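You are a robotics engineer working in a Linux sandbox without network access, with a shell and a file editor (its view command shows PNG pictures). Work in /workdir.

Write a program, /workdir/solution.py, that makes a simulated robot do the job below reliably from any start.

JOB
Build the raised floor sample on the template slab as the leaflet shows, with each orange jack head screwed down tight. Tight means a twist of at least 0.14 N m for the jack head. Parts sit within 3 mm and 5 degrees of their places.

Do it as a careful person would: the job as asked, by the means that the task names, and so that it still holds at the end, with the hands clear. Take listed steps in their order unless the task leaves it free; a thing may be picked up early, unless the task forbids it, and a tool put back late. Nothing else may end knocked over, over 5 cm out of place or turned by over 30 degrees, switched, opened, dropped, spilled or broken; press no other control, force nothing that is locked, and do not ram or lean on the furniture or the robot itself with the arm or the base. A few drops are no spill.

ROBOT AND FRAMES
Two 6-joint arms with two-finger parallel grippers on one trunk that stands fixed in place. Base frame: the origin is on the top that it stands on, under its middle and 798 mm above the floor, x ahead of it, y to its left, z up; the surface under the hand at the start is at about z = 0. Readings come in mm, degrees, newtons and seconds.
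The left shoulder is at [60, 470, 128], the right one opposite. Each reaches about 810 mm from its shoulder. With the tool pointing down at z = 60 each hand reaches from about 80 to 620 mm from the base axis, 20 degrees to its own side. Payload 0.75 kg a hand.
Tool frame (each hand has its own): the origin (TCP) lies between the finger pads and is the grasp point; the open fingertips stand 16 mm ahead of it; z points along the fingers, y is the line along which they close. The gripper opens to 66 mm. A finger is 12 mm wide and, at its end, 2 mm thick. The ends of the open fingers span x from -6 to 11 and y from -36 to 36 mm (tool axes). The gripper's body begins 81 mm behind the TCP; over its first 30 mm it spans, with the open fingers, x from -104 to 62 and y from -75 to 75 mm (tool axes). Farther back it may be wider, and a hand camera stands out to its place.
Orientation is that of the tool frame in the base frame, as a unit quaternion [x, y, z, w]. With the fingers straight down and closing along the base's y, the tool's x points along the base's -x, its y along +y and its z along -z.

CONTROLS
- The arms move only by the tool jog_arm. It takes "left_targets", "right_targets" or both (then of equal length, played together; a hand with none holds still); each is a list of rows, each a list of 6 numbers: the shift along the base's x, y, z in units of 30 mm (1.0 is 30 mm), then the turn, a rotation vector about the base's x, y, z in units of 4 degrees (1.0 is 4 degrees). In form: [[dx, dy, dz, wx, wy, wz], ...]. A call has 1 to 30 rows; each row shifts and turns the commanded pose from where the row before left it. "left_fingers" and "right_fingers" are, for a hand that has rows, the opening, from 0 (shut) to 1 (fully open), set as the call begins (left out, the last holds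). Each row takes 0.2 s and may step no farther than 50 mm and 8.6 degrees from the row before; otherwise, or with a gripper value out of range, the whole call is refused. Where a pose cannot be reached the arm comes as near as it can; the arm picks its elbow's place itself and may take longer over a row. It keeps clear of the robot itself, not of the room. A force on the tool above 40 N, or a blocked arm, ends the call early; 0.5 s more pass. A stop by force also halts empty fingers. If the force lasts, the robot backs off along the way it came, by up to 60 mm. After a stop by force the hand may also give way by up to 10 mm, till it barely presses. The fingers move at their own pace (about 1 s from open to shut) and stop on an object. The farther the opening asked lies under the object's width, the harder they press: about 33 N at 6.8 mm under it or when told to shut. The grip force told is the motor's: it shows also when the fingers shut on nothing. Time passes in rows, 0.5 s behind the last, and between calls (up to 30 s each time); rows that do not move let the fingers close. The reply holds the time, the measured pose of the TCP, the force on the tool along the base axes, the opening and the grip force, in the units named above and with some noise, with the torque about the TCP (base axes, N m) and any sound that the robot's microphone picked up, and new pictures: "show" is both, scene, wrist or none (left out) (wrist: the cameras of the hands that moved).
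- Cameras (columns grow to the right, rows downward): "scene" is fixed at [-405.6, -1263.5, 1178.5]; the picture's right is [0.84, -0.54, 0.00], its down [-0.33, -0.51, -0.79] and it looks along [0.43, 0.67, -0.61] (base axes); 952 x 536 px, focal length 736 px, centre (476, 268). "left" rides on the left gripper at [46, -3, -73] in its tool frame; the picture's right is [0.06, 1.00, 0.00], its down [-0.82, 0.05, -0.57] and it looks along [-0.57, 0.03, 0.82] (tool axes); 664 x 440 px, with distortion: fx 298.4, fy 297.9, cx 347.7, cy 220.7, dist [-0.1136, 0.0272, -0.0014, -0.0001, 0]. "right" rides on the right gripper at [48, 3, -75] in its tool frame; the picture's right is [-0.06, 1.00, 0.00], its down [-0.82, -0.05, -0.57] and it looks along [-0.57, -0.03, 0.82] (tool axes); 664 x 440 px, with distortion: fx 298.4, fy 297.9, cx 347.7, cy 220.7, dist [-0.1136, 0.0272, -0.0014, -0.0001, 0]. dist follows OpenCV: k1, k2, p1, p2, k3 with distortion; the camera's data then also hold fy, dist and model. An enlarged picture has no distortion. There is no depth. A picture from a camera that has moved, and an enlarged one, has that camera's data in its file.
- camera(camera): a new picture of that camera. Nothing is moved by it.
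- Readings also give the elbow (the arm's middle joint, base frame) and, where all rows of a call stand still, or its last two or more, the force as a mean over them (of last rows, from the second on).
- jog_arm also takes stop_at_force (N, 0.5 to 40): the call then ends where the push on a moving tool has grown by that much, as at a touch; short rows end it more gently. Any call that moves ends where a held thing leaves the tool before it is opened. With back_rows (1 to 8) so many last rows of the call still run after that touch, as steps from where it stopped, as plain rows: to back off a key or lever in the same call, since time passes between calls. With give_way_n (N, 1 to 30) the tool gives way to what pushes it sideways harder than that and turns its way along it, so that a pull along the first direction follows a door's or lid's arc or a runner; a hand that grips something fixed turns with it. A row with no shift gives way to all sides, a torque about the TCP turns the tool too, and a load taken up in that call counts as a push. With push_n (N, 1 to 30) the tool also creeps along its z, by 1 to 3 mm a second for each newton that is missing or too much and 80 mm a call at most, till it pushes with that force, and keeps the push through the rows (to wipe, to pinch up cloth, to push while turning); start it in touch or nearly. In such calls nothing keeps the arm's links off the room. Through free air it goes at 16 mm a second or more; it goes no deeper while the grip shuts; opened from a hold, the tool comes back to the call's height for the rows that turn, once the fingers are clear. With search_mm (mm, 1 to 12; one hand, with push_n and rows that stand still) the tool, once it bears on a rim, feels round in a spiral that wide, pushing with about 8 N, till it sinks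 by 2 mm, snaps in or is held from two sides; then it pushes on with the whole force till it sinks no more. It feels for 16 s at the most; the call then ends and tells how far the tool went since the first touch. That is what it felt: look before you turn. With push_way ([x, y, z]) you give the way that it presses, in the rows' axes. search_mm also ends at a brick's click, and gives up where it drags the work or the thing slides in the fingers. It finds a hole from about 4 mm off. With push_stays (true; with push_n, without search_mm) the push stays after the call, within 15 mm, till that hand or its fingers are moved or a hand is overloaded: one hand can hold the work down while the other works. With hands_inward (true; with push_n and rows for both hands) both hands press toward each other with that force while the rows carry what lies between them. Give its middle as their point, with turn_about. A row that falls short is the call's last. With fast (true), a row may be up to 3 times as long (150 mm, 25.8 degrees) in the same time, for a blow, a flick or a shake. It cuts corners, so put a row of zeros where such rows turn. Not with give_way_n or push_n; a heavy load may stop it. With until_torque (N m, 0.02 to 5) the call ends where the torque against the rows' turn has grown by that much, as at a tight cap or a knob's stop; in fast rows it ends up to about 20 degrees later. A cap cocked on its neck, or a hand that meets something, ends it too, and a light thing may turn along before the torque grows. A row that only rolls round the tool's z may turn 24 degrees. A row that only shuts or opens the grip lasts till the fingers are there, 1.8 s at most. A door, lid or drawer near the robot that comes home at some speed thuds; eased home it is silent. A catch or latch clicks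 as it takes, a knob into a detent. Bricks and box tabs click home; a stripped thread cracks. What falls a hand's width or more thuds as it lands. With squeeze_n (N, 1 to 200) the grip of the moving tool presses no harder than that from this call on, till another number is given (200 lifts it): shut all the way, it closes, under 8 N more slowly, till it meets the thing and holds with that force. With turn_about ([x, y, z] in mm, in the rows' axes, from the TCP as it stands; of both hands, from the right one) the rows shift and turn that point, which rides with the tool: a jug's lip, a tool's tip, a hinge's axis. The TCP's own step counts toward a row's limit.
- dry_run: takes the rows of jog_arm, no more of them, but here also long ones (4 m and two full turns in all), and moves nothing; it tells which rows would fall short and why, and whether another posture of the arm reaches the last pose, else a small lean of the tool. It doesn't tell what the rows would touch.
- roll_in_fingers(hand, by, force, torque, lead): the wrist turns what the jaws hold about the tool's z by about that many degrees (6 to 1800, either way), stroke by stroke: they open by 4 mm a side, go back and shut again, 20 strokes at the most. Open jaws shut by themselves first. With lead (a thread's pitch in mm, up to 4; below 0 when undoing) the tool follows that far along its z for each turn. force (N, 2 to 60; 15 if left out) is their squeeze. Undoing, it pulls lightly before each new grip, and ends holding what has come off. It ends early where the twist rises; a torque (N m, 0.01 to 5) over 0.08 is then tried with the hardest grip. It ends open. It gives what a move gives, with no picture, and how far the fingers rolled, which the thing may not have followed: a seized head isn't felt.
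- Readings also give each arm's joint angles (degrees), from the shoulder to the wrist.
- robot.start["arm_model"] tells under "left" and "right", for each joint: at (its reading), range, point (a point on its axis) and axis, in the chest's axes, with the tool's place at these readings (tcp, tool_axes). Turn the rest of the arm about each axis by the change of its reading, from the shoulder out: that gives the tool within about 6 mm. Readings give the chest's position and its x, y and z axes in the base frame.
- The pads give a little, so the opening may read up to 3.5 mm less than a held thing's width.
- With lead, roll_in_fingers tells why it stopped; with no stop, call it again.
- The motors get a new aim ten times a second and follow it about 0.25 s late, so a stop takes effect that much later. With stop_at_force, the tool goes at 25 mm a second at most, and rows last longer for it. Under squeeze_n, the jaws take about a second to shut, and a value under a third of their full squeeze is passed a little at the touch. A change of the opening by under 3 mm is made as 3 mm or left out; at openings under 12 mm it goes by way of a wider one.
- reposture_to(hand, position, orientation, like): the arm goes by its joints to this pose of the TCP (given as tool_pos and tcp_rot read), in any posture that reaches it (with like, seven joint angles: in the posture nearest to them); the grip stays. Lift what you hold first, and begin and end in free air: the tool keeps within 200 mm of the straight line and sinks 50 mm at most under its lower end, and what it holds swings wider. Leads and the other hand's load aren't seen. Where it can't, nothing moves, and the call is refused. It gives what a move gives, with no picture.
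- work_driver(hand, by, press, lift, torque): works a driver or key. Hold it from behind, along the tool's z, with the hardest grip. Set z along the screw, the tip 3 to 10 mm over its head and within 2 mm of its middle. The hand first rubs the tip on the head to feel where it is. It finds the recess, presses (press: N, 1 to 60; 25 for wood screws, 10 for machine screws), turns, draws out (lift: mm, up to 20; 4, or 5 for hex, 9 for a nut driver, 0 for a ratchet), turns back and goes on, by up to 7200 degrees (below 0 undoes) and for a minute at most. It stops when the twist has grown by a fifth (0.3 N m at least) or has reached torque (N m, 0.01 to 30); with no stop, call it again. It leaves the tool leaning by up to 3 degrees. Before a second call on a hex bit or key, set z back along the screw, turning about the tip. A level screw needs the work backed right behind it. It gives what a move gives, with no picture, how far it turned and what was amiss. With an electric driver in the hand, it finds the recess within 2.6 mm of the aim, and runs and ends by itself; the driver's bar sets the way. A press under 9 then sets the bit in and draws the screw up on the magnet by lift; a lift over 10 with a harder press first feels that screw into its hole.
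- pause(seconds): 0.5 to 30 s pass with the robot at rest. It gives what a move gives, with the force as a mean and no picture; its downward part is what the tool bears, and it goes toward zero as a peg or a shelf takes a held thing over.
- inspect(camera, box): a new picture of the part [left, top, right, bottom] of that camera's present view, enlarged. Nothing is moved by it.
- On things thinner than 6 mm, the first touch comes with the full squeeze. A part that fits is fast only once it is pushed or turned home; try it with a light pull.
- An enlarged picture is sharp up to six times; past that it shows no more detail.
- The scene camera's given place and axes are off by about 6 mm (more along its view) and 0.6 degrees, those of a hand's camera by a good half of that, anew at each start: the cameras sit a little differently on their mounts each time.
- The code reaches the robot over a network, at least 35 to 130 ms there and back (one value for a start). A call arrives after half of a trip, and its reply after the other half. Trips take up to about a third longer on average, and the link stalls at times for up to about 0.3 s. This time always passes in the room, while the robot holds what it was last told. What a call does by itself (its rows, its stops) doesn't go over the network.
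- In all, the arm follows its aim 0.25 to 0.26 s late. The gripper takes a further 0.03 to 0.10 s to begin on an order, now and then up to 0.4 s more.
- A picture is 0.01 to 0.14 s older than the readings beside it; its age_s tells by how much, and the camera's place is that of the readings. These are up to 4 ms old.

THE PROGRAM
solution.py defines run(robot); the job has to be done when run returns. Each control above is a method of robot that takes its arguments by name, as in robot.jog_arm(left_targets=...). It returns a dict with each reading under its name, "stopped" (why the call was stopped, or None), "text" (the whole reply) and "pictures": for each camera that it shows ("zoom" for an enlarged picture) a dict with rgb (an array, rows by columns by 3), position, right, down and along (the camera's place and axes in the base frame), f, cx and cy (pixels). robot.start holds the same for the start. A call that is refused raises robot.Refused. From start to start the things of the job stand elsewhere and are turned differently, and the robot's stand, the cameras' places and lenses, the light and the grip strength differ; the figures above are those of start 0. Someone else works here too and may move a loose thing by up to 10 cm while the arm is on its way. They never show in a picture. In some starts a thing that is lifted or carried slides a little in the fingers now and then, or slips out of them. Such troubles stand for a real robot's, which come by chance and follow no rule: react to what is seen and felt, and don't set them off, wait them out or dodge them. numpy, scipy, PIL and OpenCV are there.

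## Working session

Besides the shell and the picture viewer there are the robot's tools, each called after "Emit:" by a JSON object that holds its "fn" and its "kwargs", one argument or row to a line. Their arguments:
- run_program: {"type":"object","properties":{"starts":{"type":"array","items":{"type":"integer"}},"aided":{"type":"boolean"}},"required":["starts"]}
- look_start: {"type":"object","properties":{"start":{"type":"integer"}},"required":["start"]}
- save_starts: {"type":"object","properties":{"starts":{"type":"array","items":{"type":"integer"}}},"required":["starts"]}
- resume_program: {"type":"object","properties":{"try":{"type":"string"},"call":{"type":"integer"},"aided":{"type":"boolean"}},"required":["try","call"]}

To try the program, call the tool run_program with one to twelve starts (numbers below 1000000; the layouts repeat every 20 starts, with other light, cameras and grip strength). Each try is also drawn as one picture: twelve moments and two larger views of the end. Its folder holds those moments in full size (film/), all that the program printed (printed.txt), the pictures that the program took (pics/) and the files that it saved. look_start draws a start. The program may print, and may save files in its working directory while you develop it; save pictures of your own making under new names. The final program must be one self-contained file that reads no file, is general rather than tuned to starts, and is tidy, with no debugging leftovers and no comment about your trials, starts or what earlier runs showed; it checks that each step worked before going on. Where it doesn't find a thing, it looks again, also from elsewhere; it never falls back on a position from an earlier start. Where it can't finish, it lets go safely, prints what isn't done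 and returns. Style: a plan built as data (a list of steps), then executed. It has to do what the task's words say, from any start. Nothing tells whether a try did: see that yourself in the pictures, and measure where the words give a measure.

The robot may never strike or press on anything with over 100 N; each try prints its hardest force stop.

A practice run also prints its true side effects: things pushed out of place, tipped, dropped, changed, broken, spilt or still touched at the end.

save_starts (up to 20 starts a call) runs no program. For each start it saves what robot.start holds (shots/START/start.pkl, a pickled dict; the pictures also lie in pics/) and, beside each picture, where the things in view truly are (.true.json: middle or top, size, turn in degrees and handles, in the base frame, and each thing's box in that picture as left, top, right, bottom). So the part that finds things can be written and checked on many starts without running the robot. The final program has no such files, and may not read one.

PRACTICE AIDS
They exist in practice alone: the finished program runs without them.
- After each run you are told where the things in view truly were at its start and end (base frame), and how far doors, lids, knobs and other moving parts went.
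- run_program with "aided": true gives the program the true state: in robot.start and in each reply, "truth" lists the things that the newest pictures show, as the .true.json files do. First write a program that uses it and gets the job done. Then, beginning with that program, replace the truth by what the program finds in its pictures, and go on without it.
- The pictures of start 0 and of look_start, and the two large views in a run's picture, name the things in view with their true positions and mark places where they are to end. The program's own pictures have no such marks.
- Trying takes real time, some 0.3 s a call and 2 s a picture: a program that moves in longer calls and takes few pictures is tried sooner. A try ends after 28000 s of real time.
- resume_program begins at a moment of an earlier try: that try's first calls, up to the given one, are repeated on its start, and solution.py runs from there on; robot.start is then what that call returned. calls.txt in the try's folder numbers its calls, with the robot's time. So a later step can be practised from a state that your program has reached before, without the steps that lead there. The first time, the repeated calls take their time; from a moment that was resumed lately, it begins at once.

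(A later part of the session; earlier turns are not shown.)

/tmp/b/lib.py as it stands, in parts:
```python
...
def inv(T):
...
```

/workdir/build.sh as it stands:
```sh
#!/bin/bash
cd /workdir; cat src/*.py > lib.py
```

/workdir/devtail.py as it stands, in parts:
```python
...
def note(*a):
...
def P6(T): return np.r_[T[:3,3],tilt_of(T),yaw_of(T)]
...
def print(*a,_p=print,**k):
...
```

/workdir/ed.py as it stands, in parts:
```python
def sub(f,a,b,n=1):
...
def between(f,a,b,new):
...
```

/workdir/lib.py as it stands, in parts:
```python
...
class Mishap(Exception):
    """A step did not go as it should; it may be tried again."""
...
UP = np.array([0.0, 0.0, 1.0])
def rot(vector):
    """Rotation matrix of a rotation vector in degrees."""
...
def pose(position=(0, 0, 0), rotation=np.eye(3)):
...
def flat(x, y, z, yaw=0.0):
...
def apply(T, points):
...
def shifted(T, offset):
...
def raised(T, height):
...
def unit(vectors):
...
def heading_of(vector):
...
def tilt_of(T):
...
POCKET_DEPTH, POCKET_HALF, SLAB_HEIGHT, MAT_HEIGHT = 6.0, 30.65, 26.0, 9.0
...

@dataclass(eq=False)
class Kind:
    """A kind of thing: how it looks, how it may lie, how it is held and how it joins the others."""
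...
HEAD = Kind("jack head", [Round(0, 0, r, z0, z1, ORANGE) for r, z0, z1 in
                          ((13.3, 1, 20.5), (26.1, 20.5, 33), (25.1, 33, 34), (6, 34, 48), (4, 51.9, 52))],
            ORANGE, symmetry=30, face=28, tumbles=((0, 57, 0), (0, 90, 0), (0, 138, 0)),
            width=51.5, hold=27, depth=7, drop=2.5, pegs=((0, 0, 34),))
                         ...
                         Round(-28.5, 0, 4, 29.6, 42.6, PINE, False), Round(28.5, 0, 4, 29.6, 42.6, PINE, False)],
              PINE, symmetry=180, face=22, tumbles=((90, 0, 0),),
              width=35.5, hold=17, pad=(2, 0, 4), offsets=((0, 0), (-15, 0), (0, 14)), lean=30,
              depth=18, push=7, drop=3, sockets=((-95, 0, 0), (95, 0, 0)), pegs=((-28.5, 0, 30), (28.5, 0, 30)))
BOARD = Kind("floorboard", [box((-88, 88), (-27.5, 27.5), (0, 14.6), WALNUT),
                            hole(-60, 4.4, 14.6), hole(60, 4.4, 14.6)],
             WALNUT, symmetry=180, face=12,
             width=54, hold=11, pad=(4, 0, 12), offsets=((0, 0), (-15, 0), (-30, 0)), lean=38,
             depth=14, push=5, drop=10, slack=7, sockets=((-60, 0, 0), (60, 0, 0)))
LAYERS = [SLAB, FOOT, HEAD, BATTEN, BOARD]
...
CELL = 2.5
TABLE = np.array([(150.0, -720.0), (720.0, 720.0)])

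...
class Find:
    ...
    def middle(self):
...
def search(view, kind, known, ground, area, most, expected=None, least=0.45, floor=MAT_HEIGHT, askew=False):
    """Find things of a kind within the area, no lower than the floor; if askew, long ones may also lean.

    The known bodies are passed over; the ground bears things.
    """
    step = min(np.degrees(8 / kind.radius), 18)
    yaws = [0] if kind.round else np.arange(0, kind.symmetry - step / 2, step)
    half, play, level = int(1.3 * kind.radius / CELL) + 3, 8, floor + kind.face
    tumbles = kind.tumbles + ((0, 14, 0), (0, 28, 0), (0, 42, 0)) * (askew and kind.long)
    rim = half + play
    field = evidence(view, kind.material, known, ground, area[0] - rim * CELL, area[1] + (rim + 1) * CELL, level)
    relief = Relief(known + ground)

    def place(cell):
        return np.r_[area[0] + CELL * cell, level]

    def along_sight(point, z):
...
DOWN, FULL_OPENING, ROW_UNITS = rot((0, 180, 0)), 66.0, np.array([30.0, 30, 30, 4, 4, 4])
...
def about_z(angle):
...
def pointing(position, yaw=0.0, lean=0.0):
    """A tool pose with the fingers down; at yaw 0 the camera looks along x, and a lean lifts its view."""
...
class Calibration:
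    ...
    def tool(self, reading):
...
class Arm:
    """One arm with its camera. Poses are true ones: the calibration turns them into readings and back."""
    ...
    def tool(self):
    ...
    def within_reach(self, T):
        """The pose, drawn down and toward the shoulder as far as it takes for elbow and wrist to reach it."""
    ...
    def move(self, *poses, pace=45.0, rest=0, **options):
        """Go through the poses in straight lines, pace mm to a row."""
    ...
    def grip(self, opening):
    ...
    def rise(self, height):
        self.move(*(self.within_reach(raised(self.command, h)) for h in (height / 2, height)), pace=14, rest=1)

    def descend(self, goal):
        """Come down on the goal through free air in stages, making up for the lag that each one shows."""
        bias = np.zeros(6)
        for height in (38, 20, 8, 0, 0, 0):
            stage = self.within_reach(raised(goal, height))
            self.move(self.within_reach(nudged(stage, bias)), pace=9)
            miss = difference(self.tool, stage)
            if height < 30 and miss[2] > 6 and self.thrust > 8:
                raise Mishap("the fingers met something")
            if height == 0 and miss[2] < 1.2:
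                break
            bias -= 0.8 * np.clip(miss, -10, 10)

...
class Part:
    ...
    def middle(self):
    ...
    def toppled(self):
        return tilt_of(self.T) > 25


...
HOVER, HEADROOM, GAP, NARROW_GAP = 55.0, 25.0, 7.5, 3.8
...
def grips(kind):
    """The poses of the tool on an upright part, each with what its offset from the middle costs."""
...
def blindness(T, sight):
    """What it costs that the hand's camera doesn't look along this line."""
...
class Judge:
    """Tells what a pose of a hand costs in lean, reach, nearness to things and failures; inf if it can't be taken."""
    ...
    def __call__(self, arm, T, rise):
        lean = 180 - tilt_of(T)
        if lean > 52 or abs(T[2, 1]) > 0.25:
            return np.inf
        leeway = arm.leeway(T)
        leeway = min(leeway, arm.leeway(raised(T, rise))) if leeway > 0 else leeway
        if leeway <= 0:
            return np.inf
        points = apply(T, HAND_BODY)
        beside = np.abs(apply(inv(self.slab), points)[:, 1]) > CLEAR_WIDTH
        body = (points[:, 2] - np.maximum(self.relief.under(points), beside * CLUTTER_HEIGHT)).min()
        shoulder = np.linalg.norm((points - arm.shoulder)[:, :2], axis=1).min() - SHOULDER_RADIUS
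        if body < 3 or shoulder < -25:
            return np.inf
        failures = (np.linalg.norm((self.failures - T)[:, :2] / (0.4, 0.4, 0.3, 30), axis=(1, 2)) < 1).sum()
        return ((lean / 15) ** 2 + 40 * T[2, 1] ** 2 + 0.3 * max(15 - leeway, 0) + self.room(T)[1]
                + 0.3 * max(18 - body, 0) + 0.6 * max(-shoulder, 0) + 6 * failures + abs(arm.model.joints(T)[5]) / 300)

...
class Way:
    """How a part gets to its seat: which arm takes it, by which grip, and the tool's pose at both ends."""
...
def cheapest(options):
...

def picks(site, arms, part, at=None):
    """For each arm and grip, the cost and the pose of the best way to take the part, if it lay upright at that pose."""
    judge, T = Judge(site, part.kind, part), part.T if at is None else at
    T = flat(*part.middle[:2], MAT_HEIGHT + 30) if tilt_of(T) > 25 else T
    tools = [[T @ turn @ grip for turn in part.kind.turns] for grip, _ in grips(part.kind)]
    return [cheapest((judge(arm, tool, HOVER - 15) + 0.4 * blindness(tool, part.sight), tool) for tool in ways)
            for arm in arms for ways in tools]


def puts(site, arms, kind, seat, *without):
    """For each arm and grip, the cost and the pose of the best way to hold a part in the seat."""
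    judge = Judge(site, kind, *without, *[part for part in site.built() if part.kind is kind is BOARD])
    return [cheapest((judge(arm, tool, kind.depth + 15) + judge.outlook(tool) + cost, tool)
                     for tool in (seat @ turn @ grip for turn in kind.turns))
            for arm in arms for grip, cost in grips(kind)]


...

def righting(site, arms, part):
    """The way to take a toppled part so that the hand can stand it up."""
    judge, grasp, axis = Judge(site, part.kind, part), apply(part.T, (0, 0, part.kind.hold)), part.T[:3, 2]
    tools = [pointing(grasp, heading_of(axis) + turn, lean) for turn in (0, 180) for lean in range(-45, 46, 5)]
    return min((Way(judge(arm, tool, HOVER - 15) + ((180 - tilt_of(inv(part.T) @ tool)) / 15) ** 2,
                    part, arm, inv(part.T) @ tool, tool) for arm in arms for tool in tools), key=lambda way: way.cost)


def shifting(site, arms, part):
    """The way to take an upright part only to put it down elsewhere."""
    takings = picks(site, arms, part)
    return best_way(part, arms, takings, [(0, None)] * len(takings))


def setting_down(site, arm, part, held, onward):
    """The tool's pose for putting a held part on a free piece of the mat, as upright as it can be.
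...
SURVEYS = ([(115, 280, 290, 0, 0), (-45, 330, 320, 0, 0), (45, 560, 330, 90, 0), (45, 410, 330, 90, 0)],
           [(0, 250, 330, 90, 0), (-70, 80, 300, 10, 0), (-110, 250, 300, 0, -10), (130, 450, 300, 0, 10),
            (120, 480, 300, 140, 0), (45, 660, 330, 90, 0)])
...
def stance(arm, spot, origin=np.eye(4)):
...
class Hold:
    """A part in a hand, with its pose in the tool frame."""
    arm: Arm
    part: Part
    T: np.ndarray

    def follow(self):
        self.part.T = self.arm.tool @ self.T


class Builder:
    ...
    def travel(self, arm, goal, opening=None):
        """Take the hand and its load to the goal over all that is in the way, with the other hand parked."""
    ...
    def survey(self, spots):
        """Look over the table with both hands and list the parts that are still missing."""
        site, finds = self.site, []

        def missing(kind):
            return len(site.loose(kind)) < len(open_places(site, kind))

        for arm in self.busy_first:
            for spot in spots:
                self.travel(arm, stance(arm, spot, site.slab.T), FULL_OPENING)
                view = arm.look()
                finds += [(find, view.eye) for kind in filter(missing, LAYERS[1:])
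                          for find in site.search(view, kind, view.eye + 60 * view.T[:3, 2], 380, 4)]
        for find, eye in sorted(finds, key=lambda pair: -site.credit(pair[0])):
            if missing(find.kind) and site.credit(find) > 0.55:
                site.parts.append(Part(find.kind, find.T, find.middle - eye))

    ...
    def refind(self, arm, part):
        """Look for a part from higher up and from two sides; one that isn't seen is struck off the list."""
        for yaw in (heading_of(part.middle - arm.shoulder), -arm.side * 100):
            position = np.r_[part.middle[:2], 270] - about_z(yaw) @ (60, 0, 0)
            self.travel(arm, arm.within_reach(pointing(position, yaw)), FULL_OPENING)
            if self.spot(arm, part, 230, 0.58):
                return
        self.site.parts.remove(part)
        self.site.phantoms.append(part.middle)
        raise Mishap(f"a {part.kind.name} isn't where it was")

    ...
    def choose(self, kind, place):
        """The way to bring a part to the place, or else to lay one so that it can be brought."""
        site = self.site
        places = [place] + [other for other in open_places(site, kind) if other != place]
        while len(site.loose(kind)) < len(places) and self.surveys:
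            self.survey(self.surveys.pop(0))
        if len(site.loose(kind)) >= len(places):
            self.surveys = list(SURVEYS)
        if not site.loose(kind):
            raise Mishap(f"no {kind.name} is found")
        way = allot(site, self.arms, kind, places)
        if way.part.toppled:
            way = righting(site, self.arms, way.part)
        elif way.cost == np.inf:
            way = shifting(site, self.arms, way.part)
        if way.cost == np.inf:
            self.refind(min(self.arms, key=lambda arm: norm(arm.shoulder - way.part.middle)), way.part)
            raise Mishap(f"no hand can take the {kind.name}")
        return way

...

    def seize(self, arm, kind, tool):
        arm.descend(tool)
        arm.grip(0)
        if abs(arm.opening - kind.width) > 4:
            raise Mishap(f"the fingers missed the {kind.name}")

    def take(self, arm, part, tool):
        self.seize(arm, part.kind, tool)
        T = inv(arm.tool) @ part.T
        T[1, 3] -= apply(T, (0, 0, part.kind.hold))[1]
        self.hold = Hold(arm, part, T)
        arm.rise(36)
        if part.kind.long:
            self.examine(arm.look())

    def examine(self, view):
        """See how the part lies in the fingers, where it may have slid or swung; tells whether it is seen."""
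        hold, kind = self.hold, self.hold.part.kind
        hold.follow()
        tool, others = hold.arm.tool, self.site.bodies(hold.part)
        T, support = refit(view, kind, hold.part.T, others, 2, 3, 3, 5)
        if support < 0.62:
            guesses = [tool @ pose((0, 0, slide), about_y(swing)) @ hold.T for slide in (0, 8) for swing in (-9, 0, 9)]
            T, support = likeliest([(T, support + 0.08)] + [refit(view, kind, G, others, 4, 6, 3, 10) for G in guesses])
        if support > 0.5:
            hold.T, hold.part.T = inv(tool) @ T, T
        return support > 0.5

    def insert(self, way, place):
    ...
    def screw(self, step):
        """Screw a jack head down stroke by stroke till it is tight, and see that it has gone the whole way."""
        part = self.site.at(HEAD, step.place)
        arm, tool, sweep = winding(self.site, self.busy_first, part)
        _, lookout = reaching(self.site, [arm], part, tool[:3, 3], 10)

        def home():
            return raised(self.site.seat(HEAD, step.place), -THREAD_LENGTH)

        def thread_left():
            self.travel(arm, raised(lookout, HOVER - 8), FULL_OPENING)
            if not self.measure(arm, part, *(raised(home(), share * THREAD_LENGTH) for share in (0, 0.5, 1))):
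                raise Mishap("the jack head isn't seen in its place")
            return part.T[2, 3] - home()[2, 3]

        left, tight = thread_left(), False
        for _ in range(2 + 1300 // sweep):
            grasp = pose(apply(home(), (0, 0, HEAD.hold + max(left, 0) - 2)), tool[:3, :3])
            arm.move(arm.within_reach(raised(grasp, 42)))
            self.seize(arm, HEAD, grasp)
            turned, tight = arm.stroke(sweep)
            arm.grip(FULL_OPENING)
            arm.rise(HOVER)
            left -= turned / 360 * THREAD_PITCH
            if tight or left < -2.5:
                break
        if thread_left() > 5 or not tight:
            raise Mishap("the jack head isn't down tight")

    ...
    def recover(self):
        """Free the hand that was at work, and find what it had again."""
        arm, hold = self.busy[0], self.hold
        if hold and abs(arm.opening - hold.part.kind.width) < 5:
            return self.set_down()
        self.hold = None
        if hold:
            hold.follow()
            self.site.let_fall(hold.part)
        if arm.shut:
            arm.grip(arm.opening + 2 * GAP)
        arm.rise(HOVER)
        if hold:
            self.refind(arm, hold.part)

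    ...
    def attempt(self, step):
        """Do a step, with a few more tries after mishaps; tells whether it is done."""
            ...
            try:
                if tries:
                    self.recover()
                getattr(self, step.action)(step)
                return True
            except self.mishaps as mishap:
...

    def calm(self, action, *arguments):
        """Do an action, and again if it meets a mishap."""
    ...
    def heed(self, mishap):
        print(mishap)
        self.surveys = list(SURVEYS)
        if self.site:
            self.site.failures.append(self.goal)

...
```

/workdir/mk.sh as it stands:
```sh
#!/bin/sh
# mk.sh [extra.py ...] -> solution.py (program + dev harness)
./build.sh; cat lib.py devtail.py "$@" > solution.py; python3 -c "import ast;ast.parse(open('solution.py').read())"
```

```bash
cd /workdir && python3 - <<'E'
from ed import *
# examine thresholds
sub('h_job.py','(T, support + 0.08)','(T, support + 0.02)')
sub('h_job.py','''        if support > 0.5:
            hold.T, hold.part.T = inv(tool) @ T, T
        return support > 0.5
''','''        if support > 0.44:
            hold.T, hold.part.T = inv(tool) @ T, T
        return support > 0.44
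''')
# kinds
sub('c_parts.py','''symmetry=180, face=22, tumbles=((90, 0, 0),),
              width=35.5, hold=17, pad=(2, 0, 4), offsets=((0, 0), (-15, 0), (0, 14)), lean=30,
''','''symmetry=180, face=22, tumbles=((90, 0, 0), (137, 0, 0)), steady=42,
              width=35.5, hold=17, pad=(2, 0, 4), offsets=((0, 0), (-15, 0), (-45, 0), (0, 14)), lean=30,
''')
sub('c_parts.py','''symmetry=180, face=12,
             width=54, hold=11, pad=(4, 0, 12), offsets=((0, 0), (-15, 0), (-30, 0)), lean=38,
''','''symmetry=180, face=12, steady=60,
             width=54, hold=11, pad=(4, 0, 12), offsets=((0, 0), (-15, 0), (-30, 0), (-45, 0), (-60, 0)), lean=38,
''')
sub('d_search.py','((0, 14, 0), (0, 28, 0), (0, 42, 0)) * (askew and kind.long)','LEANINGS * (askew and kind.long)')
sub('d_search.py','TABLE = np','LEANINGS = ((0, 15, 0), (0, 32, 0), (0, 50, 0), (28, 0, 0))\nTABLE = np')
# approach along the fingers' plane
sub('e_arm.py','''@dataclass
class Sighting:''','''def drawn_back(tool, distance):
    """The pose moved upward within the plane of the fingers."""
    return shifted(tool, distance * unit(UP - tool[2, 1] * tool[:3, 1]))


@dataclass
class Sighting:''')
sub('e_arm.py','''        self.move(*(self.within_reach(raised(self.command, h)) for h in (height / 2, height)), pace=14, rest=1)
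''','''        clear = drawn_back(self.command, height / 2)
        self.move(*map(self.within_reach, (clear, raised(clear, height / 2))), pace=14, rest=1)
''')
sub('e_arm.py','stage = self.within_reach(raised(goal, height))','stage = self.within_reach(drawn_back(goal, height))')
sub('g_plan.py','''        if lean > 52 or abs(T[2, 1]) > 0.25:
''','''        if lean > 52:
''')
sub('f_site.py','''        return tilt_of(self.T) > 25
''','''        return abs(self.T[2, 1]) > self.T[2, 2] if self.kind.long else tilt_of(self.T) > 25

    @property
    def width(self):
        """Between the fingers, as it lies."""
        return self.kind.solids[0].corners[:, 2].max() if self.kind.long and self.toppled else self.kind.width
''')
between('g_plan.py','def picks(','def puts(','''def picks(site, arms, part, at=None):
    """For each arm and grip, the cost and the pose of the best way to take the part, or to take it at that pose."""
    if at is None:
        at = flat(*part.middle[:2], MAT_HEIGHT + 30) if part.toppled else part.T
    judge = Judge(site, part.kind, part)
    tools = [[at @ turn @ grip for turn in part.kind.turns] for grip, _ in grips(part.kind)]
    return [cheapest((judge(arm, tool, HOVER - 15) + 0.4 * blindness(tool, part.sight), tool) for tool in ways)
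            for arm in arms for ways in tools]


''')
between('g_plan.py','def righting(','def shifting(','''def righting(site, arms, part):
    """The way to take a toppled part so that the hand can stand it up."""
    kind, leans = part.kind, range(-45, 46, 5)
    if kind.long:
        tools = [part.T @ pose(kind.solids[0].centre, rot((roll, 0, 0))) @ turn @ pointing((0, 0, 8), 0, lean)
                 for roll in (-90, 90) for turn in kind.turns for lean in leans]
    else:
        tools = [pointing(apply(part.T, (0, 0, kind.hold)), heading_of(part.T[:3, 2]) + turn, lean)
                 for turn in (0, 180) for lean in leans]
    judge = Judge(site, kind, part)
    return min((Way(judge(arm, tool, HOVER - 15) + ((180 - tilt_of(inv(part.T) @ tool)) / 15) ** 2,
                    part, arm, inv(part.T) @ tool, tool) for arm in arms for tool in tools), key=lambda way: way.cost)


''')
sub('h_job.py','''    """A part in a hand, with its pose in the tool frame."""
    arm: Arm
    part: Part
    T: np.ndarray
''','''    """A part in a hand, with its pose in the tool frame and the opening at which the fingers met it."""
    arm: Arm
    part: Part
    T: np.ndarray
    width: float
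''')
between('h_job.py','    def seize(','        arm.rise(36)','''    def seize(self, arm, part, tool):
        arm.descend(tool)
        arm.grip(0)
        if abs(arm.opening - part.width) > 4:
            raise Mishap(f"the fingers missed the {part.kind.name}")

    def take(self, arm, part, tool):
        self.seize(arm, part, tool)
        T = inv(arm.tool) @ part.T
        T[1, 3] -= apply(T, part.kind.solids[0].centre if part.kind.long else (0, 0, part.kind.hold))[1]
        self.hold = Hold(arm, part, T, arm.opening)
''')
sub('h_job.py','self.seize(arm, HEAD, grasp)','self.seize(arm, part, grasp)')
sub('h_job.py','abs(arm.opening - hold.part.kind.width) < 5','abs(arm.opening - hold.width) < 5')
sub('h_job.py','about_z(yaw) @ (60, 0, 0)','about_z(yaw) @ (35, 0, 0)')
# surveys
sub('h_job.py','''        print(mishap)
        self.surveys = list(SURVEYS)
''','''        print(mishap)
''')
sub('h_job.py','''                if tries:
                    self.recover()
''','''                if tries:
                    self.surveys = list(SURVEYS)
                    self.recover()
''')
sub('h_job.py','self.travel(arm, stance(arm, spot, site.slab.T), FULL_OPENING)\n                view','self.calm(self.travel, arm, stance(arm, spot, site.slab.T), FULL_OPENING)\n                view')
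sub('h_job.py','''            raise Mishap(f"no {kind.name} is found")''','''            site.phantoms.clear()
            raise Mishap(f"no {kind.name} is found")''')
E
./build.sh; awk 'length>120' lib.py; grep -n "def kind.like\|kind.like(part.T, before)" -A3 src/h_job.py
```

```text
221:            now = kind.like(part.T, before)
222-            if norm(difference(now, before)) < 12:
223-                self.take(arm, part, now @ way.grip)
224-                if way.put is not None:
```

```bash
cd /workdir && cat > x_drop.py <<'E'

# ---- dev only: let go of the load on its way, to practise the recovery
import random
RND=random.Random();ARMED=[None];DROPS=[0];PD={'jack foot':.3,'jack head':.3,'batten':.65,'floorboard':.65}
_ins=Builder.insert;_jog=Arm.jog
def insert(b,way,place):
    k=way.part.kind;n=DROPS.count(k.name)
    ARMED[0]=(RND.uniform(.3,1.),b) if RND.random()<PD[k.name]*.8**n and n<3 else None
    try: return _ins(b,way,place)
    finally: ARMED[0]=None
def jog(a,steps,opening=None,**k):
    if not ARMED[0] or ARMED[0][1].hold is None or ARMED[0][1].hold.arm is not a: return _jog(a,steps,opening,**k)
    (f,b),ARMED[0]=ARMED[0],None;n=max(1,int(f*(len(steps)-1)));w=a.opening
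    _jog(a,steps[:n]);b.hold.follow();DROPS.append(b.hold.part.kind.name);note('FORCED DROP',f,P6(inv(b.site.slab.T)@b.hold.part.T))
    _jog(a,list(steps[n:n+1])+[np.zeros(6)],66 if w<45 else w+12);_jog(a,[np.zeros(6)],0)
    raise Mishap('forced drop')
Builder.insert=insert;Arm.jog=jog;MAXCALLS=1900;MAXWALL=3900
E
./mk.sh && (OMP_NUM_THREADS=1 timeout 560 python3 mock.py 17 > m17.txt 2>&1 & OMP_NUM_THREADS=1 timeout 560 python3 mock.py 10 > m10.txt 2>&1; wait); tail -5 m17.txt m10.txt; grep -h 'MISHAP\|MOCK\|END\|setting_down\|righting\|shifting' mock/17/notes.txt mock/10/notes.txt | cut -c1-200; grep -A3 'STEP 1[56]' mock/17/notes.txt | grep way | cut -c1-200
```

```text
[734 t997 w115] END
[278 t355 w83]   righting 9.16 right lean 15.0 42.63
[286 t365 w85]   setting_down 7.64 (array([ 403.4, -408.7,    9.1,    4.6,  -45. ]), 37.99999999999997)
[758 t1025 w115] END
[658 t923 w107]   way 16.79 right [530.7 -21.3   7.8   0.2  90. ] lean 25.2 25.33 yaw 90 0 grip [-31.5   0.   23.6] leeway 10.87 51.57
[694 t958 w111]   way 2.43 right [ 531.2 -267.8    8.5    0.4   79.1] lean 12.84 12.67 yaw 79 0 grip [ 1.3  0.  23.6] leeway 33.62 54.55tail: option used in invalid context -- 5
```

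```bash
cd /workdir && cp -r src src_019 && ./mk.sh x_drop.py
```

```text
(no output)
```

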